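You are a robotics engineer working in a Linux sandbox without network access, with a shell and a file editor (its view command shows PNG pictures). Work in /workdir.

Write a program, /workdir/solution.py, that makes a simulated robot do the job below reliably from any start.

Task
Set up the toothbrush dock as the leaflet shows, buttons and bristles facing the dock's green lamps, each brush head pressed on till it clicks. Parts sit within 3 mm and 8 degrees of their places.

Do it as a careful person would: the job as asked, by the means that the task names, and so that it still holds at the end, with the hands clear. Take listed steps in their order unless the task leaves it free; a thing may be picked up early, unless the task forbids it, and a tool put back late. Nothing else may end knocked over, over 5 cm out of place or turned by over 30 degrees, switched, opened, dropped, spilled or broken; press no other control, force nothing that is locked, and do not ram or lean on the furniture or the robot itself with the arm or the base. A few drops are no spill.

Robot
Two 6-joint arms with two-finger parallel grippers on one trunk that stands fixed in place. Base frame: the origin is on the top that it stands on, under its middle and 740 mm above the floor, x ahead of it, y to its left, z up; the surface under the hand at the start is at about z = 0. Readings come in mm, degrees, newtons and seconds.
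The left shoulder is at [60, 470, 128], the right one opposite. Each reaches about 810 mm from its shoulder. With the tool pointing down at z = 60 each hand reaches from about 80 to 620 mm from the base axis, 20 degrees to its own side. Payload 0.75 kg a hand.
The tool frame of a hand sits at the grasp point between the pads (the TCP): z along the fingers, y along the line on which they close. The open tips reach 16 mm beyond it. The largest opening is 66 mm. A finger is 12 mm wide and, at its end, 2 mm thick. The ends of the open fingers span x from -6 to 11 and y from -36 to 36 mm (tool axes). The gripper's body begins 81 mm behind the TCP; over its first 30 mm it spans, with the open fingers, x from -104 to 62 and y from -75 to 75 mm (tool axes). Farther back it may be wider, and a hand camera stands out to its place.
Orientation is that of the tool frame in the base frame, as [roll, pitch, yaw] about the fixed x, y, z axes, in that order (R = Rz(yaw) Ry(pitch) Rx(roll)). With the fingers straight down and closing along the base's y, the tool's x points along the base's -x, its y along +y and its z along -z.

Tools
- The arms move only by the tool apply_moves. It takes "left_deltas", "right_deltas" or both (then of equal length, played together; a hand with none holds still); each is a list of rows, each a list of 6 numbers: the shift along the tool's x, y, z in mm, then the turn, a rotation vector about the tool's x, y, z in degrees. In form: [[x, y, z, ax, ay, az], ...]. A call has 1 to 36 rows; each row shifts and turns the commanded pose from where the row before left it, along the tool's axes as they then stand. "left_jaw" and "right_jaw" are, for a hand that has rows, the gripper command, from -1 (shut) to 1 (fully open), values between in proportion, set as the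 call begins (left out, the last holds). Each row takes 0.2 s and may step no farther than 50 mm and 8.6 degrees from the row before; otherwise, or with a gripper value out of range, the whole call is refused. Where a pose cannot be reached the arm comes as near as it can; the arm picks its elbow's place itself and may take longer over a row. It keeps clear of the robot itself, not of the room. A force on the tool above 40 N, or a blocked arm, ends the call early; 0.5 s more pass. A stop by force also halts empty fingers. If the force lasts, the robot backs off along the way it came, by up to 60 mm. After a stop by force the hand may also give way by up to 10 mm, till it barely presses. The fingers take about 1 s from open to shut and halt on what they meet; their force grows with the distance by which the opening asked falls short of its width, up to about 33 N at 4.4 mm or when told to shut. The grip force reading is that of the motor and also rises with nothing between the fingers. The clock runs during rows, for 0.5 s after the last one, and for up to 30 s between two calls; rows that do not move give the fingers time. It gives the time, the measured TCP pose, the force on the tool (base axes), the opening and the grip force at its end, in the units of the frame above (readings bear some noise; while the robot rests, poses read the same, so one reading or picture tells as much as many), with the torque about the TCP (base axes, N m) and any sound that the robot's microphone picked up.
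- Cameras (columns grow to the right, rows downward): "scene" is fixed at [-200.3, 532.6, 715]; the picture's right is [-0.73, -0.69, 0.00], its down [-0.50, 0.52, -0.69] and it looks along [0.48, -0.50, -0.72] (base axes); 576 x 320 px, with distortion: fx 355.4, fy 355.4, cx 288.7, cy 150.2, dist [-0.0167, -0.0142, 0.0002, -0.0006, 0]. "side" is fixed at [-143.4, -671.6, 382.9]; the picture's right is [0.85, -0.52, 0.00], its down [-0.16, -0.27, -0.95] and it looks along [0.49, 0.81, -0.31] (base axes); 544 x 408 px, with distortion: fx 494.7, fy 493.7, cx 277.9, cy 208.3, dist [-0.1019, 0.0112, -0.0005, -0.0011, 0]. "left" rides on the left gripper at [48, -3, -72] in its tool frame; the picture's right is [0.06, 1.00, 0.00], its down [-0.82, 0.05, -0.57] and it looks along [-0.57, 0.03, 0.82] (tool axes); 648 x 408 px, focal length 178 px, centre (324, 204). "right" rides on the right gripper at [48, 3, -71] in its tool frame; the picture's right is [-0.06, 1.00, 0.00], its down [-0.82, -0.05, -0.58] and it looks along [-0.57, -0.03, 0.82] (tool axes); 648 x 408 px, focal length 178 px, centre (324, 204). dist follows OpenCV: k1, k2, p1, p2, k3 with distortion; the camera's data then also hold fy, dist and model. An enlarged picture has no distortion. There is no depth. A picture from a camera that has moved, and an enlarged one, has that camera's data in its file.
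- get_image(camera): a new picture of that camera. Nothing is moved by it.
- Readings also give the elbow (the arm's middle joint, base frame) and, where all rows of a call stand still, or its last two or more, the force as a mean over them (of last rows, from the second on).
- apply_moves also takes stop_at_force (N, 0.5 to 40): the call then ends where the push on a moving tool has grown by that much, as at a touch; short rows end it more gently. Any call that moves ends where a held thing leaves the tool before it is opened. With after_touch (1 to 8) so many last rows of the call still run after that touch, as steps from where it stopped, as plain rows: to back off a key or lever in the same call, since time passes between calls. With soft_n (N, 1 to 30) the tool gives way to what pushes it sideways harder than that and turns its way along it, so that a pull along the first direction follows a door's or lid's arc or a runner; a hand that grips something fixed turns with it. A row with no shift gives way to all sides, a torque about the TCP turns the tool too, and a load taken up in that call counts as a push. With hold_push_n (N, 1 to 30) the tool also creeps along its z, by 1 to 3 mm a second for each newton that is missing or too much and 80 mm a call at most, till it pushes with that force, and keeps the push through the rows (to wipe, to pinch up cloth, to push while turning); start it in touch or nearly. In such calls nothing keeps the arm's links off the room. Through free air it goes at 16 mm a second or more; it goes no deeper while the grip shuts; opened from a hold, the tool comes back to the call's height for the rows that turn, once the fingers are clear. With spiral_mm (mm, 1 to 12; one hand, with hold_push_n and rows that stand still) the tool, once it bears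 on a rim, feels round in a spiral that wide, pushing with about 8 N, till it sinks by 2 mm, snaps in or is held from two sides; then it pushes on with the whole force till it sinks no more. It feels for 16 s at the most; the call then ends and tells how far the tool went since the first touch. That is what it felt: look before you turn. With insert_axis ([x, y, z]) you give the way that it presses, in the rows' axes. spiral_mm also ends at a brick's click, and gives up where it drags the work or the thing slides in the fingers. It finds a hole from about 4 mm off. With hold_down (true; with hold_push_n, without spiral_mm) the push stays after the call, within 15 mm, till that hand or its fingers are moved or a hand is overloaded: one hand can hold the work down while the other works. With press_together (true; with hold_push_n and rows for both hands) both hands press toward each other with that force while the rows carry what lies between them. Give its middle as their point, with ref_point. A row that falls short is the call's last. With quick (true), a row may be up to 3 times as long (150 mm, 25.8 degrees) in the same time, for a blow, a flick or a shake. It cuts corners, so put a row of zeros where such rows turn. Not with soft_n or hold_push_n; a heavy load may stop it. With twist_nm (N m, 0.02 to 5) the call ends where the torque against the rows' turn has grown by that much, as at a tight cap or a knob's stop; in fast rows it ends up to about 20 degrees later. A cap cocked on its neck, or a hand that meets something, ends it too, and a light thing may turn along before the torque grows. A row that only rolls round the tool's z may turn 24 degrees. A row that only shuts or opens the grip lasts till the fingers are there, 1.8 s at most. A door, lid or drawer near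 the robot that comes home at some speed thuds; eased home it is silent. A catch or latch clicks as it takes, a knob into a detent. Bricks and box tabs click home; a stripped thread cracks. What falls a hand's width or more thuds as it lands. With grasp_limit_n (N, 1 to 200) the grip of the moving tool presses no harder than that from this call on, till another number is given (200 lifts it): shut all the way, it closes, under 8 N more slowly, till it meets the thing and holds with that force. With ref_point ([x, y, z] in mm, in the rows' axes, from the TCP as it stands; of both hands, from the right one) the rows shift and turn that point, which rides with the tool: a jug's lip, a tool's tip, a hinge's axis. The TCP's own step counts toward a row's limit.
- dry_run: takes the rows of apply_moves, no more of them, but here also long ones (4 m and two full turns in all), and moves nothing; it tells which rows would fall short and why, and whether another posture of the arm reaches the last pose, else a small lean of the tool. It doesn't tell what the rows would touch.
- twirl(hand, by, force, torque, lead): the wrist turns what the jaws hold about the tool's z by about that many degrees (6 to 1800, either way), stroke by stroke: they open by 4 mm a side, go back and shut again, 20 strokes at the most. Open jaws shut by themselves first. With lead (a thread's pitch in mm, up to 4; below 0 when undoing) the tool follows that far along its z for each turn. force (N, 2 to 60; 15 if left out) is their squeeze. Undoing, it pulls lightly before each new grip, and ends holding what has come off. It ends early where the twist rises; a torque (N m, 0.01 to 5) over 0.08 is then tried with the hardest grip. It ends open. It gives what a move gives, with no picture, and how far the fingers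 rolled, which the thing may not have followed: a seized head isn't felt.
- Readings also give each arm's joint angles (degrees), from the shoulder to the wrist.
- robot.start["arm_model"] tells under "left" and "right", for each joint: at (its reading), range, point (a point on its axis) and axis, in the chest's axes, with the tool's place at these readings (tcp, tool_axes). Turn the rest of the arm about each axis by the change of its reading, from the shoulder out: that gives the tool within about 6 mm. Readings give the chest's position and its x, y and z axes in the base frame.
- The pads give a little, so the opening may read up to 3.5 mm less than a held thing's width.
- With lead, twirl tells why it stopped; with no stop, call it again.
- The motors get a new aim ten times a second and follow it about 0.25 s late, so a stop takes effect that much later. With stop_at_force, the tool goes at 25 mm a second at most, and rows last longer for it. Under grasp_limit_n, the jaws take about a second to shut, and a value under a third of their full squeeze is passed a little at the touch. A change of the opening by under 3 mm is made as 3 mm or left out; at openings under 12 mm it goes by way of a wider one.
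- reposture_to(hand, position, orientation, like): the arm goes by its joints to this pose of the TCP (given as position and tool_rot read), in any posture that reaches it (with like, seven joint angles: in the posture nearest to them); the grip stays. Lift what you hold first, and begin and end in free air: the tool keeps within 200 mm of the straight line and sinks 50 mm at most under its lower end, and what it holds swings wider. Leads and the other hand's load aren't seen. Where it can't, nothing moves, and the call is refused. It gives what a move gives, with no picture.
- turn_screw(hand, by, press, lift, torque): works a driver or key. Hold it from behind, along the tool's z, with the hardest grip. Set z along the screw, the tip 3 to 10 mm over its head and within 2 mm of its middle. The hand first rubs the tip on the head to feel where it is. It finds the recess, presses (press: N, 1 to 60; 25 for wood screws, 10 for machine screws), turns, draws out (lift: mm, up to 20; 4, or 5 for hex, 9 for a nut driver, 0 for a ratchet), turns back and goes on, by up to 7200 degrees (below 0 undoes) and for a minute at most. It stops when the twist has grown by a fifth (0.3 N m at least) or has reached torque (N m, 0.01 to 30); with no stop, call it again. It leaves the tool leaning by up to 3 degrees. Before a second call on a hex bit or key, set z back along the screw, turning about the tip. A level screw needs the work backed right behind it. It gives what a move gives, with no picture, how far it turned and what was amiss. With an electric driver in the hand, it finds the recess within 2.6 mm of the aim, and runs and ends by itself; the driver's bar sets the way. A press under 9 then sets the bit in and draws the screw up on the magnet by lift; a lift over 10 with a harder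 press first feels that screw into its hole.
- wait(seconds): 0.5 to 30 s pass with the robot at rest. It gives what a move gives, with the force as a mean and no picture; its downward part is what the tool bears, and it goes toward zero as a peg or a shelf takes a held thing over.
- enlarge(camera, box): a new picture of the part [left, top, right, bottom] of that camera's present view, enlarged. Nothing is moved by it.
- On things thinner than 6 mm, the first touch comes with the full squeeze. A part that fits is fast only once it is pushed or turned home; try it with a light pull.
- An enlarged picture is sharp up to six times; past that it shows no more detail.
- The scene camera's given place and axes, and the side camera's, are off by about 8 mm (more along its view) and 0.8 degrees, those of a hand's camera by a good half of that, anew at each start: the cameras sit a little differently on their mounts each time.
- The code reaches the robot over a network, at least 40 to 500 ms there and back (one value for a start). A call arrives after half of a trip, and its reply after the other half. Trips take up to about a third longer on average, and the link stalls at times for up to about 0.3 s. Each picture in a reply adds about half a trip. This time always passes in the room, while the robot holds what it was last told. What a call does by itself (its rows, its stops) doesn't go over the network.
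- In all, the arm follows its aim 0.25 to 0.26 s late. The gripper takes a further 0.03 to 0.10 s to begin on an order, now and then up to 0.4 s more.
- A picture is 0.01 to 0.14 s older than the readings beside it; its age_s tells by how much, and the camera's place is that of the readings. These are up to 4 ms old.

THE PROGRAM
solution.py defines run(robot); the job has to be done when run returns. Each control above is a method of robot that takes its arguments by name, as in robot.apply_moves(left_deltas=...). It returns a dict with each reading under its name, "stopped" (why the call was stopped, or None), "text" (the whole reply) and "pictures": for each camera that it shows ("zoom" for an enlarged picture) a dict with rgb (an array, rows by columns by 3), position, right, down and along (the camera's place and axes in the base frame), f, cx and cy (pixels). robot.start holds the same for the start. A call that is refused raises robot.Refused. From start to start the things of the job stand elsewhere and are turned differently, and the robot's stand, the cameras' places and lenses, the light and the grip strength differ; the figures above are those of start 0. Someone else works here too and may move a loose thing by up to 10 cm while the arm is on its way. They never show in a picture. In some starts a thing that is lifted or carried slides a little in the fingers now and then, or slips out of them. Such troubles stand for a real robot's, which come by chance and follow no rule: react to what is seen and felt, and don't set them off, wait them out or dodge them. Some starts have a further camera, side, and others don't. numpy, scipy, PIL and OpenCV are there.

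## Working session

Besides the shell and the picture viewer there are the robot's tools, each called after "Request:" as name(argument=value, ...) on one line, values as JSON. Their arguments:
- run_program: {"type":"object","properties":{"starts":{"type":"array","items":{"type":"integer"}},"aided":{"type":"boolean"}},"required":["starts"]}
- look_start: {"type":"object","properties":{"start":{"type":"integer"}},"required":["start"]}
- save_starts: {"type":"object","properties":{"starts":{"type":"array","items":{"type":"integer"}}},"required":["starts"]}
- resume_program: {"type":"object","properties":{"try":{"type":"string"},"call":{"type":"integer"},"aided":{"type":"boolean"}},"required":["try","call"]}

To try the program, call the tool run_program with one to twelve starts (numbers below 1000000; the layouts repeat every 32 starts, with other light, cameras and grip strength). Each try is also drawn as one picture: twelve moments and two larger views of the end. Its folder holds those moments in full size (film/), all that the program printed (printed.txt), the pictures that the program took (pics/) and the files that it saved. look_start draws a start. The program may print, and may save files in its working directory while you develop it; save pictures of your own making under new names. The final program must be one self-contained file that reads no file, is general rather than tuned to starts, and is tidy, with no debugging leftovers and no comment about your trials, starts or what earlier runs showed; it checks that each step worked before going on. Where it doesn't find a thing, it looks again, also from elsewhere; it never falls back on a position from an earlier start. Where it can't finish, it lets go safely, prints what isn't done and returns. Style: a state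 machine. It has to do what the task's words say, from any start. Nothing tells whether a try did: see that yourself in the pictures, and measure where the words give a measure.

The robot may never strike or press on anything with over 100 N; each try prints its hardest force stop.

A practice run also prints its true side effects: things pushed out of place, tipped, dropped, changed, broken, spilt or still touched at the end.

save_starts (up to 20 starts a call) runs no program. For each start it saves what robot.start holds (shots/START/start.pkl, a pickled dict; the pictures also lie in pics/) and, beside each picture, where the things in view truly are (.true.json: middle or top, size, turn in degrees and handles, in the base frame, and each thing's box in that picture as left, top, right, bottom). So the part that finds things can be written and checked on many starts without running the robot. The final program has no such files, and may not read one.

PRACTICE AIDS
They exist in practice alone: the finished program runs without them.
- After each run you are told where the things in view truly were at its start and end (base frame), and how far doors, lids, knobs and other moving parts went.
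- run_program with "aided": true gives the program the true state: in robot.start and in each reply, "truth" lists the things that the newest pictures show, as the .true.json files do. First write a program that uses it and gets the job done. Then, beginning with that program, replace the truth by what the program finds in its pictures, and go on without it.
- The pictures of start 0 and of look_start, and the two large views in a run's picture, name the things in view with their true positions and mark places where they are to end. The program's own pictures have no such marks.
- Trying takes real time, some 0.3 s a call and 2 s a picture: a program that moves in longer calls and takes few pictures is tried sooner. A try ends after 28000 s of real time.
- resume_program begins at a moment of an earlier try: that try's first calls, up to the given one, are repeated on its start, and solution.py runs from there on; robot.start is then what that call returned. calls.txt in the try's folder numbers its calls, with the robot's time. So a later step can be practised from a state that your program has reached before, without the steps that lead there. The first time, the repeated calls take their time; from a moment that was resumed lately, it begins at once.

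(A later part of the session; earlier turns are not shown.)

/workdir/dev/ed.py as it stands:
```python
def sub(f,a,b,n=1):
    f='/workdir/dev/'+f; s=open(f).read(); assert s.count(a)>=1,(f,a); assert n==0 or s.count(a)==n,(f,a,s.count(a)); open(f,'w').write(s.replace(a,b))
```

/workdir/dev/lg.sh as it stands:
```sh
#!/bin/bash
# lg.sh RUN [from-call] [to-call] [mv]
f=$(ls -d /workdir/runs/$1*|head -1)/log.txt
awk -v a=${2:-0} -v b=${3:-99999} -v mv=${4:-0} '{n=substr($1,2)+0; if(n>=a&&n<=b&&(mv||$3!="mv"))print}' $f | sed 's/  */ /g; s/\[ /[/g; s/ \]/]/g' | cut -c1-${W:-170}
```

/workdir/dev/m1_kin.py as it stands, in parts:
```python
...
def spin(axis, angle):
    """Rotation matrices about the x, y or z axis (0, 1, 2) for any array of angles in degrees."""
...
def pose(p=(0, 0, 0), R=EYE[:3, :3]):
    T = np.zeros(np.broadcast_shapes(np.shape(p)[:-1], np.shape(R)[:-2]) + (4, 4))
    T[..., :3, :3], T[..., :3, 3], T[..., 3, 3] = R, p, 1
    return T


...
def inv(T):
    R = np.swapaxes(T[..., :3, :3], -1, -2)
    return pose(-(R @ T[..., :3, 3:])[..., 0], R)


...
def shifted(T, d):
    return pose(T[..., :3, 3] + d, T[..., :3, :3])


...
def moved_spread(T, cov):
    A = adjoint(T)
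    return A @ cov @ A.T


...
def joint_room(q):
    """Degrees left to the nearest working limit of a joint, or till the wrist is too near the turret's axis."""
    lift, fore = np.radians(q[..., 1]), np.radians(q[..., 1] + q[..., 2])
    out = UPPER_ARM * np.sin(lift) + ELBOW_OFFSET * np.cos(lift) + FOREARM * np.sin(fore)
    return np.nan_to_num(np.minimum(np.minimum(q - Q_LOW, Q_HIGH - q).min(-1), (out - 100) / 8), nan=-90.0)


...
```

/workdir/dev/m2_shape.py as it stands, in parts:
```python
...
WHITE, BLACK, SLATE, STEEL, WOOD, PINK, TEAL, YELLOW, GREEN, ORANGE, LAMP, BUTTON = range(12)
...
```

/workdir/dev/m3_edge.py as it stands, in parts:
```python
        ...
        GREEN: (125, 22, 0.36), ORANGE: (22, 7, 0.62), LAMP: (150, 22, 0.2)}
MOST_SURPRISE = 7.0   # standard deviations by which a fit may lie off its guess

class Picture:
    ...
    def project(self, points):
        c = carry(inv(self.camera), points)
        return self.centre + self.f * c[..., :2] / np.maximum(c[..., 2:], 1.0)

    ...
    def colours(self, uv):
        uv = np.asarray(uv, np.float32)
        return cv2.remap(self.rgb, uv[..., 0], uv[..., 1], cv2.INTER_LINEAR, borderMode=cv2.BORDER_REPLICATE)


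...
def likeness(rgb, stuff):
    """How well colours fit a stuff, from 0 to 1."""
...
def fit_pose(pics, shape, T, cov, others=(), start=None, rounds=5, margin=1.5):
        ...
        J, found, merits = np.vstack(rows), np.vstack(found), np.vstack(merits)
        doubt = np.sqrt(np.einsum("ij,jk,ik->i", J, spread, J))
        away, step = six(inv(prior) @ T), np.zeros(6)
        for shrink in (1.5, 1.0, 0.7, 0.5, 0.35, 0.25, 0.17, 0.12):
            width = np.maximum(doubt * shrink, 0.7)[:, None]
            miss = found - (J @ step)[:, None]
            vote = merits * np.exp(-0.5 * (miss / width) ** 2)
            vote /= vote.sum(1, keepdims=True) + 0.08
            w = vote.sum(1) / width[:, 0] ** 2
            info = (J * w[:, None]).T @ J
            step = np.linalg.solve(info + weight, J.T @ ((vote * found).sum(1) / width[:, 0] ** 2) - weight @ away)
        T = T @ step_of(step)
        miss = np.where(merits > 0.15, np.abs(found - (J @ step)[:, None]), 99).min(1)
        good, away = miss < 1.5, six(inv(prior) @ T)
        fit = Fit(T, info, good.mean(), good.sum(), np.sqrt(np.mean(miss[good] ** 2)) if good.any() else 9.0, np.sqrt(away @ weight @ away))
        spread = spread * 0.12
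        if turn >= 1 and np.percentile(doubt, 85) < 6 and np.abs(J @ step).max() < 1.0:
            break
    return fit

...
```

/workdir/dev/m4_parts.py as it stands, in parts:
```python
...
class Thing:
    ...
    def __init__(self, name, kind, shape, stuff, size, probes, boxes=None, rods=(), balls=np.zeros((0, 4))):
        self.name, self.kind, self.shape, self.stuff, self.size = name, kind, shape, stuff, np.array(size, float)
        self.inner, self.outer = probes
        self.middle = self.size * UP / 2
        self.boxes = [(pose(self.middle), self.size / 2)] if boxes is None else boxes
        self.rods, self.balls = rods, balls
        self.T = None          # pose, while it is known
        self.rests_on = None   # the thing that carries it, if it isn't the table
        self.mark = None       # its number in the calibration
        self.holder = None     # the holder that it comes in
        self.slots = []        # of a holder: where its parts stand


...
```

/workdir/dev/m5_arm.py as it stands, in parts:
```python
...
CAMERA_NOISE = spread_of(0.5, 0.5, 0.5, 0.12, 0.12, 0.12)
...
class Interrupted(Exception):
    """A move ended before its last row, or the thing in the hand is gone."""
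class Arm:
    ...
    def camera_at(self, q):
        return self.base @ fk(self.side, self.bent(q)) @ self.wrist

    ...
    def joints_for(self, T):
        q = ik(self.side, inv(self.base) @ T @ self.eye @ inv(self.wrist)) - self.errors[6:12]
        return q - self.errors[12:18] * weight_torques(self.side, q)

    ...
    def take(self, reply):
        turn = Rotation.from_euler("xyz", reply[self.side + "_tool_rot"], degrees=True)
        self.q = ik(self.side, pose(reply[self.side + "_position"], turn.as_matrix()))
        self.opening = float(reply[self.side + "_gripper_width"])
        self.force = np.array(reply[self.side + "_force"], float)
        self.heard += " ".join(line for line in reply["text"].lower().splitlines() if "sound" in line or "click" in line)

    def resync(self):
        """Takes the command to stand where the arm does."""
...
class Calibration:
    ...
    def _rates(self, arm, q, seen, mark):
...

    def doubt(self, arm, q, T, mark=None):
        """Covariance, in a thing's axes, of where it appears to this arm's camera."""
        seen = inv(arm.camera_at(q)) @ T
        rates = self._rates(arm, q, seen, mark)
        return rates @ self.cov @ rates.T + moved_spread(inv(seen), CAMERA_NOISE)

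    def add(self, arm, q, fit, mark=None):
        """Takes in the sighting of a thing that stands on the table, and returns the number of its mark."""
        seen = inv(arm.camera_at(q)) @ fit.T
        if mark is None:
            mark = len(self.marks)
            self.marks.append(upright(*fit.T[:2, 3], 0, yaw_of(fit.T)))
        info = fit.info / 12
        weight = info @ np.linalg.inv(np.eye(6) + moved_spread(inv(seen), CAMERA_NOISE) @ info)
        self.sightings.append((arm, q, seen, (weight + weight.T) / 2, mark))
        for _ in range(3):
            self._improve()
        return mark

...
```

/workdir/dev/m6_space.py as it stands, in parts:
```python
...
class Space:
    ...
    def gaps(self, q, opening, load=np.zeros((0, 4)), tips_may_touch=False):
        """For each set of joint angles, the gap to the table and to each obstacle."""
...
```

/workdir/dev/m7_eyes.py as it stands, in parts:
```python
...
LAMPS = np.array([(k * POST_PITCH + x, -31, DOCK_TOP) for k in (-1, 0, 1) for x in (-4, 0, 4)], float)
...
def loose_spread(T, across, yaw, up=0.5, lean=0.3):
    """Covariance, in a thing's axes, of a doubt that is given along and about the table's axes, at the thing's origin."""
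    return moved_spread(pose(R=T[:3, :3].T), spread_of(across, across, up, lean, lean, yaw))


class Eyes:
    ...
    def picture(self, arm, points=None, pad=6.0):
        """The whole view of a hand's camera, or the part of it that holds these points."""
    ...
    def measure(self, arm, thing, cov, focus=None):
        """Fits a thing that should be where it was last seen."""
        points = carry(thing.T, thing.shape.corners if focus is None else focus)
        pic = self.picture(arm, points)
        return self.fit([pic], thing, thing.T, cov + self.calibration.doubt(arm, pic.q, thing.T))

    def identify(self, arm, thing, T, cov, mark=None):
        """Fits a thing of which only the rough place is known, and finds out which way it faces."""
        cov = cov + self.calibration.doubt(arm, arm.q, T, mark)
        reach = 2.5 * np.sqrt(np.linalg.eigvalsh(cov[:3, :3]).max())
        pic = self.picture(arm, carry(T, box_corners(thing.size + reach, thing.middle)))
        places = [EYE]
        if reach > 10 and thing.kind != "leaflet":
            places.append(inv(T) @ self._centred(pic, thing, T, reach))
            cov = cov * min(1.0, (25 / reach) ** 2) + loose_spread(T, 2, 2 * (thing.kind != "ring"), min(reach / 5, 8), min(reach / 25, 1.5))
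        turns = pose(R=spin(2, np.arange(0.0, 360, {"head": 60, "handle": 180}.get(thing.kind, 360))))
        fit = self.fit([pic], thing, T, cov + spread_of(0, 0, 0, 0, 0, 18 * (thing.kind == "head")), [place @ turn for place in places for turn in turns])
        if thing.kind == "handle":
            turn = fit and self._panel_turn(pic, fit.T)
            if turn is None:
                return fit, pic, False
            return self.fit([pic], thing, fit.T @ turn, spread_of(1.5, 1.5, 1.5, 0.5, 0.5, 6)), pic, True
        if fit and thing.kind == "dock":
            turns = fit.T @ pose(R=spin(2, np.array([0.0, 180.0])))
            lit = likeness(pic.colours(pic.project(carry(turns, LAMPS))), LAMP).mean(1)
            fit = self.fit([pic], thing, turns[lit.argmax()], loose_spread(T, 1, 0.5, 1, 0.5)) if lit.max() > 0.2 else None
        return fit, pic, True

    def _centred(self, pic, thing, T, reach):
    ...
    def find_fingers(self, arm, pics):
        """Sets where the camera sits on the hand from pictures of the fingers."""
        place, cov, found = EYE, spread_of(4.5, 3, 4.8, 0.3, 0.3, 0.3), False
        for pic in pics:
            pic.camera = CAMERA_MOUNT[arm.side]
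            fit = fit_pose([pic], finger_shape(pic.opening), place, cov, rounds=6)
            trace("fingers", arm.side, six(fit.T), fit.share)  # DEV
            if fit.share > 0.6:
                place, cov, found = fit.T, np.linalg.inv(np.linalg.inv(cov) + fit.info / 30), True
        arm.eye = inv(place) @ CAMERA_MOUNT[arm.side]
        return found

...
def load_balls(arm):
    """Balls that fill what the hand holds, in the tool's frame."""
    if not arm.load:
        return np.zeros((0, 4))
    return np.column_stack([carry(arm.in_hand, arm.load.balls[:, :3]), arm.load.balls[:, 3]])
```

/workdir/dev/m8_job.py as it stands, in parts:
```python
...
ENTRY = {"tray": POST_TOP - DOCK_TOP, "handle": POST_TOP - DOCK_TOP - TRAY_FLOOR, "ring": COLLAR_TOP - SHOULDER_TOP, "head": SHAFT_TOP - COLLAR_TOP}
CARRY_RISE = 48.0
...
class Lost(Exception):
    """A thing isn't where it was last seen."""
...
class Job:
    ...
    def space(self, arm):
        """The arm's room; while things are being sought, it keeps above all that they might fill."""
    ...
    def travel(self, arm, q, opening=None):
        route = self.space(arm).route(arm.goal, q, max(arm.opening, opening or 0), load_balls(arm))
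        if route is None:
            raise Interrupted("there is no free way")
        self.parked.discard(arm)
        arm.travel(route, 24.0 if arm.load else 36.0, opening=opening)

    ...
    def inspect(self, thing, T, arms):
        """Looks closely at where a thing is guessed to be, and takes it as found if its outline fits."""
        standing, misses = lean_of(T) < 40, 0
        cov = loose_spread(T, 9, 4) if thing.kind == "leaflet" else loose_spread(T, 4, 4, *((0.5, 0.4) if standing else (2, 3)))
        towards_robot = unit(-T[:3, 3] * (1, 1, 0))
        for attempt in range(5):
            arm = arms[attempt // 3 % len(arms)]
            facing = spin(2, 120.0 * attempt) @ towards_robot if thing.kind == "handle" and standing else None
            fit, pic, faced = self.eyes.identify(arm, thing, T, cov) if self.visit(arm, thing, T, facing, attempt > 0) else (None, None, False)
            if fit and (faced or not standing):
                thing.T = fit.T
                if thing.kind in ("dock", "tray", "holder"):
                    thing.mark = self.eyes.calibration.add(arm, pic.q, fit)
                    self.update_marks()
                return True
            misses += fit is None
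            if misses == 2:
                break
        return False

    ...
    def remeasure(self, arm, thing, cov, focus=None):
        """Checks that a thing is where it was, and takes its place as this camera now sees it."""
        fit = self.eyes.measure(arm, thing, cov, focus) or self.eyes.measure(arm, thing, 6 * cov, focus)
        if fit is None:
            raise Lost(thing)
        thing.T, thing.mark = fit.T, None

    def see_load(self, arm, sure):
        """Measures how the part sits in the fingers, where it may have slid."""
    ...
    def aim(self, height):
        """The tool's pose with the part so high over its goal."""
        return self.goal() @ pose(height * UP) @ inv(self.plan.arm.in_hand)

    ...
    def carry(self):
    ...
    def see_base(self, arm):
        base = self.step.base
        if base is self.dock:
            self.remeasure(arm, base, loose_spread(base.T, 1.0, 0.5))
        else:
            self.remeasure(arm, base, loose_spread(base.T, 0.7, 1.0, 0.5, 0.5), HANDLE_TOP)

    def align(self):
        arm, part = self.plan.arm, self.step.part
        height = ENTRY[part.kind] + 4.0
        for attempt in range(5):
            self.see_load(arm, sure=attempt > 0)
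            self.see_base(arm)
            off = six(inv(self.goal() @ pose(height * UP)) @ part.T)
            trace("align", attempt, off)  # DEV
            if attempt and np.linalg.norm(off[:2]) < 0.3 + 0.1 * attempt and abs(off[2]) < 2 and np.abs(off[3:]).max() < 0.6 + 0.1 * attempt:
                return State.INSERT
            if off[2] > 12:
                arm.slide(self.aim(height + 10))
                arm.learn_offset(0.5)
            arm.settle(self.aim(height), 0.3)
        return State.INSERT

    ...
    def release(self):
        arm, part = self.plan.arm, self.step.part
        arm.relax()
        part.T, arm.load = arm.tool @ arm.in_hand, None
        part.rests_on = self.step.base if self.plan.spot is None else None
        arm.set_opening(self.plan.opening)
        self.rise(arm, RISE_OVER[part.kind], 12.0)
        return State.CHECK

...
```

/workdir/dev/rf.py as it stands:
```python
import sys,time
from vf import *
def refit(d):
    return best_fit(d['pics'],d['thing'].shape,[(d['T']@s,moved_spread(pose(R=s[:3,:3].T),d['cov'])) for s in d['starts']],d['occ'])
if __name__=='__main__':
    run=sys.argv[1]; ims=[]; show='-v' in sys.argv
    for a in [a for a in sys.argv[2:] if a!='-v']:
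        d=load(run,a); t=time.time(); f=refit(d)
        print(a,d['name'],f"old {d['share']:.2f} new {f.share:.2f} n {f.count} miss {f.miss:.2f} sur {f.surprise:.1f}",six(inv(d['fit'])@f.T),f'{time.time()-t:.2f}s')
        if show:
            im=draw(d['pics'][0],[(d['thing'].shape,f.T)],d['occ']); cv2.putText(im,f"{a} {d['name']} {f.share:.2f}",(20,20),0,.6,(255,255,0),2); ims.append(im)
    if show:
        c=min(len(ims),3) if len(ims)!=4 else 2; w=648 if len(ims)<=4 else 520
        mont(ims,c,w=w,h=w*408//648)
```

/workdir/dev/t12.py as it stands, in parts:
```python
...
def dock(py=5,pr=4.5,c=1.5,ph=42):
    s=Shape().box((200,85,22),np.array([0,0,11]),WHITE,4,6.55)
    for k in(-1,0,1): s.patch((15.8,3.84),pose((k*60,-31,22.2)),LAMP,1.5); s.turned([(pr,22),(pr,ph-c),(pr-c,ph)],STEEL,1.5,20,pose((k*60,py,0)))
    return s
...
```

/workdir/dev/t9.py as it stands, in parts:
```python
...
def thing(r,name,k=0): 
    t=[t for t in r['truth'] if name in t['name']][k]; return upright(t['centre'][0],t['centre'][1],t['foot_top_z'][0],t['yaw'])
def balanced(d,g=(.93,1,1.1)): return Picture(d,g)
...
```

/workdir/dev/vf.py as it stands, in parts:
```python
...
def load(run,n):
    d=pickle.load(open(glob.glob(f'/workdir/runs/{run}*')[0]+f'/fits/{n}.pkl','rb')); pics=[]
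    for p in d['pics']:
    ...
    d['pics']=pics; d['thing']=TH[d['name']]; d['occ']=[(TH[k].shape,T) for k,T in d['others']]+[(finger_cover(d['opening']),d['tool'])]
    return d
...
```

View /tmp/a.png

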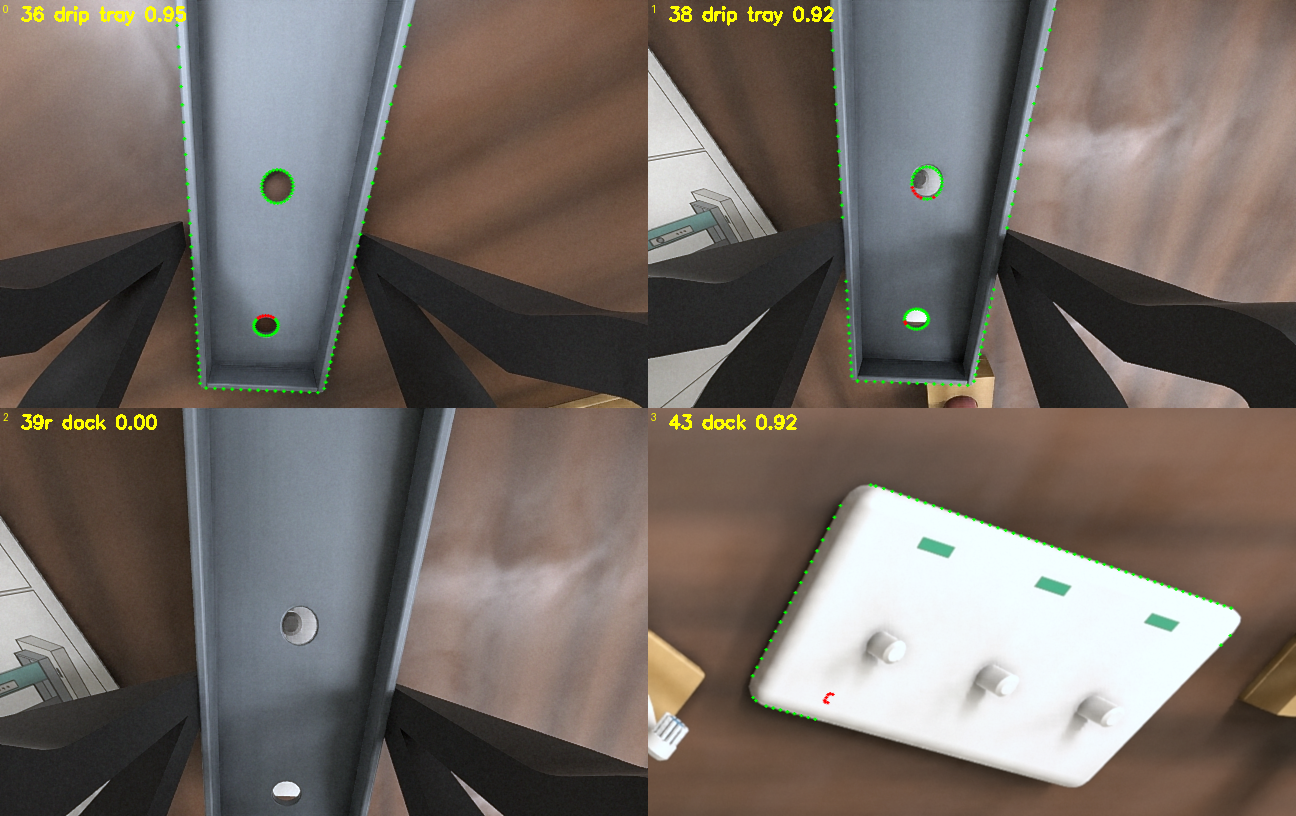

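```bash
cd /workdir/dev; python3 - <<'E'
from ed import sub
sub('m5_arm.py','''        self.force = np.array(reply[self.side + "_force"], float)
''','''        self.force = np.array(reply[self.side + "_force"], float)
        if self.load:
            self.load.T = self.tool @ self.in_hand
''')
# edges err together, so they count for less
sub('m3_edge.py','''            w = vote.sum(1) / width[:, 0] ** 2
            info = (J * w[:, None]).T @ J
            step = np.linalg.solve(info + weight, J.T @ ((vote * found).sum(1) / width[:, 0] ** 2) - weight @ away)
''','''            vote /= width ** 2 + EDGE_BIAS ** 2
            info = (J * vote.sum(1, keepdims=True)).T @ J
            step = np.linalg.solve(info + weight, J.T @ (vote * found).sum(1) - weight @ away)
''')
sub('m3_edge.py','''MOST_SURPRISE = 7.0 ''','''EDGE_BIAS = 1.9       # pixels; neighbouring edge points err together, so each counts for little
MOST_SURPRISE = 7.0 ''')
sub('m5_arm.py','info = fit.info / 12','info = fit.info / 1.5')
sub('m7_eyes.py','fit.info / 30','fit.info / 4')
# doubt relative to the last sighting
sub('m5_arm.py','''    def doubt(self, arm, q, T, mark=None):
        """Covariance, in a thing's axes, of where it appears to this arm's camera."""
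        seen = inv(arm.camera_at(q)) @ T
        rates = self._rates(arm, q, seen, mark)
        return rates @ self.cov @ rates.T + moved_spread(inv(seen), CAMERA_NOISE)
''','''    def doubt(self, arm, q, T, mark=None, last_view=None):
        """Covariance, in a thing's axes, of where it appears to this arm's camera, given its mark or its last view."""
        seen = inv(arm.camera_at(q)) @ T
        rates = self._rates(arm, q, seen, mark)
        if mark is None and last_view:
            rates -= self._rates(*last_view, inv(last_view[0].camera_at(last_view[1])) @ T, None)
        return rates @ self.cov @ rates.T + 2 * moved_spread(inv(seen), CAMERA_NOISE)
''')
sub('m4_parts.py','''        self.holder = None  ''','''        self.last_view = None  # the arm that last measured it, and its joint angles then
        self.holder = None  ''')
sub('m7_eyes.py','''        """Fits a thing that should be where it was last seen."""
        points = carry(thing.T, thing.shape.corners if focus is None else focus)
        pic = self.picture(arm, points)
        return self.fit([pic], thing, thing.T, cov + self.calibration.doubt(arm, pic.q, thing.T))
''','''        """Whether a thing is about where it was last seen; if so, it takes the place at which this camera sees it."""
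        pic = self.picture(arm, carry(thing.T, thing.shape.corners if focus is None else focus), 10.0)
        cov = cov + self.calibration.doubt(arm, pic.q, thing.T, thing.mark, thing.last_view)
        fit = self.fit([pic], thing, thing.T, cov) or self.fit([pic], thing, thing.T, 5 * cov)
        if fit:
            thing.T, thing.mark, thing.last_view = fit.T, None, (arm, pic.q)
        return fit is not None
''')
sub('m8_job.py','''        fit = self.eyes.measure(arm, thing, cov, focus) or self.eyes.measure(arm, thing, 6 * cov, focus)
        if fit is None:
            raise Lost(thing)
        thing.T, thing.mark = fit.T, None
''','''        if not (self.eyes.measure(arm, thing, cov, focus) or self.eyes.measure(arm, thing, cov + loose_spread(thing.T, 6, 6))):
            raise Lost(thing)
''')
sub('m8_job.py','''                thing.T = fit.T
                if thing.kind in''','''                thing.T, thing.last_view = fit.T, (arm, pic.q)
                if thing.kind in''')
sub('m8_job.py','''        part.T, arm.load = arm.tool @ arm.in_hand, None
''','''        part.last_view, arm.load = (arm, arm.q), None
''')
sub('m7_eyes.py','{"head": 60, "handle": 180}','{"head": 60, "handle": 180, "dock": 180}')
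sub('m7_eyes.py','''        if fit and thing.kind == "dock":
            turns = fit.T @ pose(R=spin(2, np.array([0.0, 180.0])))
            lit = likeness(pic.colours(pic.project(carry(turns, LAMPS))), LAMP).mean(1)
            fit = self.fit([pic], thing, turns[lit.argmax()], loose_spread(T, 1, 0.5, 1, 0.5)) if lit.max() > 0.2 else None
        return fit, pic, True
''','''        return fit, pic, thing.kind != "dock" or fit and likeness(pic.colours(pic.project(carry(fit.T, LAMPS))), LAMP).mean() > 0.25
''')
sub('m8_job.py','''    def align(self):
        arm, part = self.plan.arm, self.step.part
        height = ENTRY[part.kind] + 4.0
        for attempt in range(5):
            self.see_load(arm, sure=attempt > 0)
            self.see_base(arm)
''','''    def peek_past_tray(self, arm):
        """The tray hides the dock from the hand that holds it, so the dock is measured from beside its place."""
        for aside in (50, -55, 35, -40):
            q = arm.joints_for(shifted(self.aim(CARRY_RISE - 12), aside * self.dock.T[:3, 1]))
            if joint_room(q) > 0.5 and self.space(arm).gaps(q[None], arm.opening, load_balls(arm)).min() > 8:
                arm.travel([q], 15.0)
                return self.see_base(arm)
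        raise Interrupted("there is no view past the tray")

    def align(self):
        arm, part = self.plan.arm, self.step.part
        height = ENTRY[part.kind] + 4.0
        if part.kind == "tray":
            self.peek_past_tray(arm)
        for attempt in range(5):
            self.see_load(arm, sure=attempt > 0)
            if part.kind != "tray":
                self.see_base(arm)
''')
sub('m8_job.py','if off[2] > 12:','if off[2] > 9:')
E
python3 rf.py 015 1 9 $(seq 17 35) | cut -c1-130; python3 build.py
```

```text
1 dock old 0.61 new 0.61 n 134 miss 0.10 sur 0.7 [-0.04 -0.13 -0.21 -0.19  0.11 -0.05] 0.19s
9 dock old 1.00 new 1.00 n 218 miss 0.21 sur 1.6 [-0.    0.07  0.1   0.33 -0.13  0.02] 0.02s
17 leaflet old 0.58 new 0.57 n 59 miss 0.28 sur 0.8 [-3.27  0.22  3.39  0.64 -0.07 -0.01] 0.11s
18 peg board old 0.88 new 0.88 n 99 miss 0.17 sur 1.6 [-0.01 -0.02  0.13  0.08 -0.11 -0.02] 0.02s
19 handle block old 0.75 new 0.75 n 105 miss 0.12 sur 1.3 [-0.   -0.01 -0.06  0.01  0.08 -0.01] 0.16s
20 drip tray old 0.92 new 0.96 n 197 miss 0.57 sur 1.2 [ 0.07 -0.04 -0.16 -0.94 -0.42 -0.04] 0.03s
21 black handle old 0.72 new 0.88 n 164 miss 0.30 sur 1.9 [-0.32  0.11 -0.03  0.04  0.11 -1.23] 0.28s
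22 black handle old 0.52 new 0.84 n 149 miss 0.28 sur 2.3 [ 0.2  -0.25 -2.41 -1.92 -1.01  0.  ] 0.21s
23 black handle old 0.51 new 0.75 n 163 miss 0.58 sur 2.5 [-5.42  0.23 -0.35  0.56 -0.98 -2.  ] 0.27s
24 black handle old 0.56 new 0.67 n 138 miss 0.76 sur 2.3 [-1.03 -0.17  0.63  0.48 -0.49 -2.27] 0.13s
25 pink handle old 0.88 new 0.87 n 159 miss 0.38 sur 0.8 [  0.12  -0.29   0.06  -0.08   0.14 166.  ] 0.32s
26 pink handle old 0.89 new 0.89 n 208 miss 0.40 sur 0.0 [-0.    0.   -0.01 -0.   -0.    0.02] 0.02s
27 teal handle old 0.80 new 0.82 n 191 miss 0.33 sur 2.5 [ 0.    0.08 -0.11  0.   -0.01 -0.15] 0.37s
28 teal handle old 0.79 new 0.83 n 193 miss 0.34 sur 0.0 [ 0.03 -0.07  0.08 -0.01 -0.    0.06] 0.17s
29 green ring old 0.86 new 0.89 n 56 miss 0.50 sur 0.8 [ 0.19 -0.44  0.57 -1.07 -0.43  0.05] 0.03s
30 yellow ring old 0.31 new 0.92 n 59 miss 0.43 sur 1.0 [ 1.21 -0.85  9.62  0.38  0.94 -0.07] 0.02s
31 yellow ring old 0.97 new 0.97 n 61 miss 0.41 sur 1.2 [ 0.25 -0.48  0.68 -1.02 -0.32  0.01] 0.02s
32 orange ring old 0.73 new 0.97 n 61 miss 0.41 sur 1.2 [ 0.34 -0.61  1.02 -0.5  -0.29  0.01] 0.02s
33 brush head 1 old 1.00 new 0.99 n 78 miss 0.28 sur 0.6 [-0.11  0.   -0.04  0.    0.08 -0.02] 0.17s
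34 brush head 2 old 0.99 new 0.99 n 82 miss 0.28 sur 0.8 [-0.08 -0.11  0.01 -0.09  0.06 -0.04] 0.22s
35 brush head 3 old 0.99 new 0.99 n 81 miss 0.32 sur 1.0 [-0.05 -0.06 -0.01 -0.06  0.04  0.  ] 0.22s
1965 lines
```

Request:
run_program(starts=[0], aided=true)

```text
start 0: the program crashed; ended at 542 s after 311 calls; force stops 0; side effects: tb ring yellow is still touched; picture: runs/017_start0/film.png
truly, at the start (base frame, mm): toothbrush dock middle [295.0, 64.0, 21.0], turned -103.0 degrees; drip tray middle [89.0, 240.0, 8.0], turned 147.0 degrees; pink toothbrush handle middle [293.0, 256.0, 93.0], turned -81.0 degrees; yellow name ring middle [64.0, -146.0, 5.0], turned 52.0 degrees; black toothbrush handle middle [305.0, 386.0, 93.0], turned -117.0 degrees; green name ring middle [212.0, -292.0, 5.0], turned 86.0 degrees; teal toothbrush handle middle [299.0, 321.0, 93.0], turned -87.0 degrees; orange name ring middle [105.0, -25.0, 5.0], turned -150.0 degrees; brush head middle [309.0, -103.0, 50.0], turned -120.0 degrees; brush head middle [282.0, -151.0, 50.0], turned -120.0 degrees; brush head middle [255.0, -199.0, 50.0], turned -120.0 degrees; leaflet middle [530.0, -45.0, 133.0], turned -76.0 degrees; peg board middle [284.0, -152.0, 14.0], turned -120.0 degrees; handle block middle [299.0, 321.0, 12.0], turned -95.0 degrees
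truly, at the end (base frame, mm): toothbrush dock middle [295.0, 64.0, 21.0], turned -103.0 degrees; drip tray middle [300.0, 63.0, 32.0], turned -103.0 degrees; pink toothbrush handle middle [314.0, 121.0, 116.0], turned -106.0 degrees; yellow name ring middle [250.0, -471.0, 279.0], turned 76.0 degrees; black toothbrush handle middle [300.0, 63.0, 116.0], turned -103.0 degrees; green name ring middle [300.0, 62.0, 173.0], turned -138.0 degrees; teal toothbrush handle middle [287.0, 4.0, 116.0], turned -104.0 degrees; orange name ring middle [105.0, -25.0, 5.0], turned -150.0 degrees; brush head middle [309.0, -103.0, 50.0], turned -120.0 degrees; brush head middle [282.0, -151.0, 50.0], turned -120.0 degrees; brush head middle [255.0, -199.0, 50.0], turned -120.0 degrees; leaflet middle [530.0, -45.0, 133.0], turned -76.0 degrees; peg board middle [284.0, -152.0, 14.0], turned -120.0 degrees; handle block middle [296.0, 322.0, 12.0], turned -95.0 degrees
Traceback (most recent call last):
  File "solution.py", line 1902, in run
    Job(_Spy(robot)).run()
    ~~~~~~~~~~~~~~~~~~~~^^
  File "solution.py", line 1484, in run
    state = getattr(self, state.name.lower())()
  File "solution.py", line 1774, in carry
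    tools = self.goal() @ turns @ inv(arm.in_hand)
            ~~~~~~~~~^^
  File "solution.py", line 1761, in goal
    return (self.step.seat if self.plan.spot is None else self.plan.spot) @ self.goal_turn
            ^^^^^^^^^^^^^^
  File "solution.py", line 1451, in seat
    return self.base.T @ self.offset
           ~~~~~~~~~~~~^~~~~~~~~~~~~
ValueError: matmul: Input operand 0 does not have enough dimensions (has 0, gufunc core with signature (n?,k),(k,m?)->(n?,m?) requires 1)
```

```bash
cd /workdir/dev; W=190 ./lg.sh 017 88 160 | grep -v "survey\|resid\|errors\|guess" | sed 's/foot_top_z/z/; s/share //; s/ real.*//'
```

```text
[89 t183] fit 29 green ring r 0.89 n 56 miss 0.51 sur 0.9 f 892 moved [-1.65 0.02 -1.19 0.7 0.23 -0.02] true [212.0, -292.0, 5.0] 86 tilt=0 z=[0.0, 9.0]
[91 t188] fit 30 yellow ring r 0.92 n 59 miss 0.41 sur 0.9 f 1071 moved [-2.56 0.02 -1. 0.31 0.53 -0.05] true [64.0, -146.0, 5.0] 52 tilt=0 z=[0.0, 9.0]
[93 t191] fit 31 orange ring r 0.94 n 59 miss 0.38 sur 0.8 f 1071 moved [-3.31 0.11 -1.33 0.3 0.36 -0.03] true [105.0, -25.0, 5.0] -150 tilt=0 z=[0.0, 9.0]
[95 t194] fit 32 brush head 1 r 1.00 n 78 miss 0.30 sur 0.5 f 843 moved [0.72 -1.56 0.27 -0.45 0.01 -179.92] true [309.0, -103.0, 50.0] -120 tilt=0 z=[12.0, 88.0]
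[97 t197] fit 33 brush head 2 r 0.99 n 82 miss 0.30 sur 0.6 f 875 moved [1.01 0.04 0.84 0.59 -0.19 179.24] true [282.0, -151.0, 50.0] -120 tilt=0 z=[12.0, 88.0]
[99 t200] fit 34 brush head 3 r 0.99 n 82 miss 0.30 sur 0.6 f 897 moved [1.19 0.12 0.89 0.61 -0.11 179.07] true [255.0, -199.0, 50.0] -120 tilt=0 z=[12.0, 88.0]
[99 t200] STATE CHOOSE
[99 t200] PLAN drip tray left cost 14.7 lean 10 q [-73. 0. 135. -8. 53. -35.] spot None
[99 t200] STATE PICK drip tray
[102 t211] fit 35 drip tray l 0.97 n 166 miss 0.59 sur 0.6 f 276 moved [-0.19 0.94 -0.68 -0.06 -0.12 -0.04] true [89.0, 240.0, 8.0] 147 tilt=0 z=[0.0, 16.0]
[104 t215] settle [-0.09 1.23 -1.5 -0.04 -0.02 -0.01] [-0.05 -0.02 -0.37 0.02 0.43 -0.11]
[105 t217] settle [-0.27 -0.46 0.79 0.13 0.22 -0.11] [-0.03 -0.06 0.26 0.15 -0.4 -0.21]
[106 t217] fit 36 drip tray l 0.94 n 127 miss 0.45 sur 1.1 f 238 moved [-0.04 -0.06 -0.64 0.02 0.36 -0.1] true [89.0, 240.0, 8.0] 147 tilt=0 z=[0.0, 16.0]
[106 t217] grasp off [0.1 -0.56 -1.28 -0.01 0.61 0.01]
[107 t219] grip 55.0 56.0
[109 t221] fit 37 drip tray l 0.94 n 116 miss 0.56 sur 0.6 f 238 moved [-0.59 -0.2 -0.63 -0. 0.26 -0.17] true [90.0, 242.0, 57.0] 146 tilt=1 z=[49.0, 66.0]
[109 t221] STATE CARRY drip tray
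[110 t226] STATE ALIGN drip tray
[112 t227] fit 38 dock l 1.00 n 86 miss 0.31 sur 0.5 f 268 moved [-0.59 0.2 0.37 -0.05 -0.01 0.02] true [295.0, 64.0, 21.0] -103 tilt=0 z=[0.0, 42.0]
[113 t227] fit 39 drip tray l 0.90 n 113 miss 0.64 sur 0.5 f 238 moved [-0.5 -0.04 0.33 -0.25 -0.41 0.17] true [347.0, 51.0, 66.0] -103 tilt=1 z=[57.0, 75.0]
[113 t227] align 0 [0.44 47.75 9.88 -1.17 -0.35 0.41]
[115 t231] settle [-0.67 -1.1 -0.65 -0.04 -0.12 -0.07] [0.19 -0.08 -0.01 -0.09 0.21 0.13]
[116 t233] settle [0.25 0.2 0.84 0.08 -0.05 -0.18] [-0.01 0.04 0.13 -0.09 -0.23 -0.13]
[117 t235] settle [-0.06 -0.71 -0.06 0.08 -0.05 0.01] [0.1 -0.11 0.18 -0.12 -0.08 0.18]
[118 t237] settle [0.63 0.21 -1.17 -0.19 0.12 0.19] [-0.17 -0.07 -0.16 0.26 0.3 -0.13]
[119 t237] fit 40 drip tray l 0.89 n 111 miss 0.62 sur 0.3 f 237 moved [0.15 -0.03 -0.02 -0.04 0.06 -0.04] true [301.0, 63.0, 56.0] -103 tilt=0 z=[47.0, 64.0]
[119 t237] align 1 [0.32 0.68 -0.98 -0.12 -0.16 0.19]
[120 t239] settle [0.61 0.14 -0.66 0.09 0.19 0.04] [-0.12 -0.2 0.18 0.11 -0.18 -0.1]
[121 t240] settle [-0.61 -0.16 -0.25 -0.1 -0.17 0.11] [0.12 0.13 -0.26 -0.1 0.35 0.23]
[122 t242] settle [0.3 0.04 0.64 -0.07 -0.08 -0.1] [-0.03 0.07 0.01 -0. 0. -0.14]
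[123 t244] settle [0.61 0.23 -0.16 0.05 -0. -0.12] [-0.08 -0.07 0.08 -0.01 -0.08 -0.19]
[124 t244] fit 41 drip tray l 0.89 n 111 miss 0.61 sur 0.1 f 237 moved [0.04 -0.01 -0.04 -0.05 0.01 0.02] true [301.0, 63.0, 56.0] -103 tilt=0 z=[48.0, 65.0]
[124 t244] align 2 [-0.12 0.27 -0.08 -0.12 0.07 -0.09]
[124 t244] STATE INSERT drip tray
[125 t246] insert 13.0 13.2 [0.1 0.3 0.4] [-0.09 0.1 -0.1 0. -0.09 -0.1]
[126 t248] insert -2.5 -0.59 [0.2 0.7 4.2] [-0.06 0.16 0.17 -0.02 -0.41 -0.03]
[126 t248] STATE RELEASE drip tray
[129 t253] STATE CHECK drip tray
[130 t253] fit 42 drip tray l 0.99 n 88 miss 0.49 sur 4.1 f 278 moved [-0.78 -0.19 -4.97 0.16 0.26 0.5] true [300.0, 63.0, 32.0] -103 tilt=0 z=[24.0, 40.0]
[130 t253] check drip tray [1.17 -5.52 0.44 0.2]
[130 t253] STATE CHOOSE drip tray
[130 t253] PLAN black handle left cost 2.5 lean 0 q [-19. -15. 126. -0. 69. 28.] spot None
[130 t253] STATE PICK black handle
[132 t259] fit 43 black handle l 0.67 n 158 miss 0.41 sur 0.4 f 834 moved [-0.44 0.85 0.26 0.15 0.01 0.72] true [305.0, 386.0, 93.0] -117 tilt=0 z=[5.0, 180.0]
[134 t263] settle [0.24 0.34 -1.03 -0.14 0.33 0.16] [-0.27 -0.27 0.05 0.26 -0.04 -0.2]
[135 t263] fit 44 black handle l 0.76 n 181 miss 0.45 sur 0.9 f 293 moved [-0.24 -0.08 0.74 -0.06 -0. 0.13] true [305.0, 386.0, 93.0] -117 tilt=0 z=[5.0, 180.0]
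[135 t263] grasp off [0.03 0.16 1.76 0.31 0.07 -0.02]
[136 t266] grip 25.3 26.5
[138 t268] fit 45 black handle l 0.66 n 160 miss 0.41 sur 0.2 f 283 moved [0.17 0.12 -0.03 0.11 -0.16 0.15] true [303.0, 386.0, 142.0] -118 tilt=0 z=[54.0, 230.0]
[138 t268] STATE CARRY black handle
[139 t273] STATE ALIGN black handle
[140 t273] fit 46 black handle l 0.69 n 167 miss 0.44 sur 0.1 f 284 moved [-0.18 -0.12 0.06 -0.03 0.06 0.08] true [301.0, 65.0, 158.0] -103 tilt=1 z=[71.0, 246.0]
[141 t273] fit 47 dock l 1.00 n 197 miss 0.14 sur 0.6 f 499 moved [0.67 -0.45 -0.35 -0.07 0.08 -0.02] true [295.0, 64.0, 21.0] -103 tilt=0 z=[0.0, 42.0]
[141 t273] align 0 [-3.49 -0.41 22.86 -0.28 1.09 0.15]
[143 t277] settle [1.21 -0.14 -3.28 0.22 0.13 0.15] [-0.12 -0.39 -0. -0. 0.14 0.03]
[144 t279] settle [0.51 -0.73 1.14 -0.14 -0.23 -0.25] [0.05 -0.01 0.23 -0.13 0.02 -0.2]
[145 t281] settle [0.12 0.67 -0.07 0.03 0.02 -0.05] [-0.05 0.09 -0.16 -0. 0.03 -0.1]
[146 t284] settle [0.02 -0.11 1.43 -0.44 -0.15 0.05] [-0.03 0.34 -0.27 0.09 0.39 0.01]
[147 t284] fit 48 black handle l 0.71 n 173 miss 0.49 sur 0.1 f 283 moved [-0.04 0.03 -0.01 0.02 0.02 -0.01] true [300.0, 63.0, 137.0] -103 tilt=1 z=[49.0, 225.0]
[148 t284] fit 49 dock l 1.00 n 186 miss 0.15 sur 0.1 f 460 moved [-0.02 0.03 0.05 0. 0.04 0.01] true [295.0, 64.0, 21.0] -103 tilt=0 z=[0.0, 42.0]
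[148 t284] align 1 [0.9 0.16 1.41 0.17 -0.44 0.05]
[149 t286] settle [0.72 -0.04 1.38 0.06 -0.27 0.14] [0.04 -0.01 0.28 -0.26 -0.19 0.19]
[150 t289] settle [-1.08 -0.51 -0.84 -0.27 0.31 -0.06] [-0.03 0.08 -0.28 0.41 0.28 -0.1]
[151 t291] settle [-0.08 -0.03 0.58 -0.02 -0.22 0.04] [0.08 0.11 -0.06 -0.18 0.08 0.13]
[152 t293] settle [0.12 0.68 -0.84 -0.24 0.17 0.04] [-0.17 0.2 -0.48 0.27 0.4 -0.14]
[153 t293] fit 50 black handle l 0.72 n 175 miss 0.50 sur 0.1 f 283 moved [0.01 -0.02 -0.01 -0.01 -0. -0.03] true [301.0, 63.0, 135.0] -103 tilt=0 z=[47.0, 223.0]
[154 t293] fit 51 dock l 1.00 n 185 miss 0.15 sur 0.1 f 460 moved [-0.08 0.18 -0.01 -0. 0.01 -0.01] true [295.0, 64.0, 21.0] -103 tilt=0 z=[0.0, 42.0]
[154 t293] align 2 [0.4 -0.28 -0.78 -0.18 -0.31 0.02]
[154 t293] STATE INSERT black handle
[155 t295] insert 10.5 9.96 [0.5 -1.2 -0.7] [-0.19 0.22 -0.46 0.29 0.36 -0.22]
[156 t297] insert -2.5 1.16 [0.2 -1.6 9.4] [-0.15 0.12 0.51 0.16 -0.46 -0.1]
[156 t297] STATE RELEASE black handle
[159 t303] STATE CHECK black handle
[160 t303] fit 52 black handle l 0.71 n 175 miss 0.56 sur 1.2 f 844 moved [-0.19 -1.31 -0.93 -0.07 0.3 -0.27] true [300.0, 63.0, 116.0] -103 tilt=0 z=[28.0, 203.0]
[160 t303] check black handle [0.42 0.32 0.3 0.04]
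[160 t303] STATE CHOOSE black handle
[160 t303] PLAN pink handle left cost 2.8 lean 0 q [-42. -5. 115. -0. 70. -91.] spot None
[160 t303] STATE PICK pink handle
```

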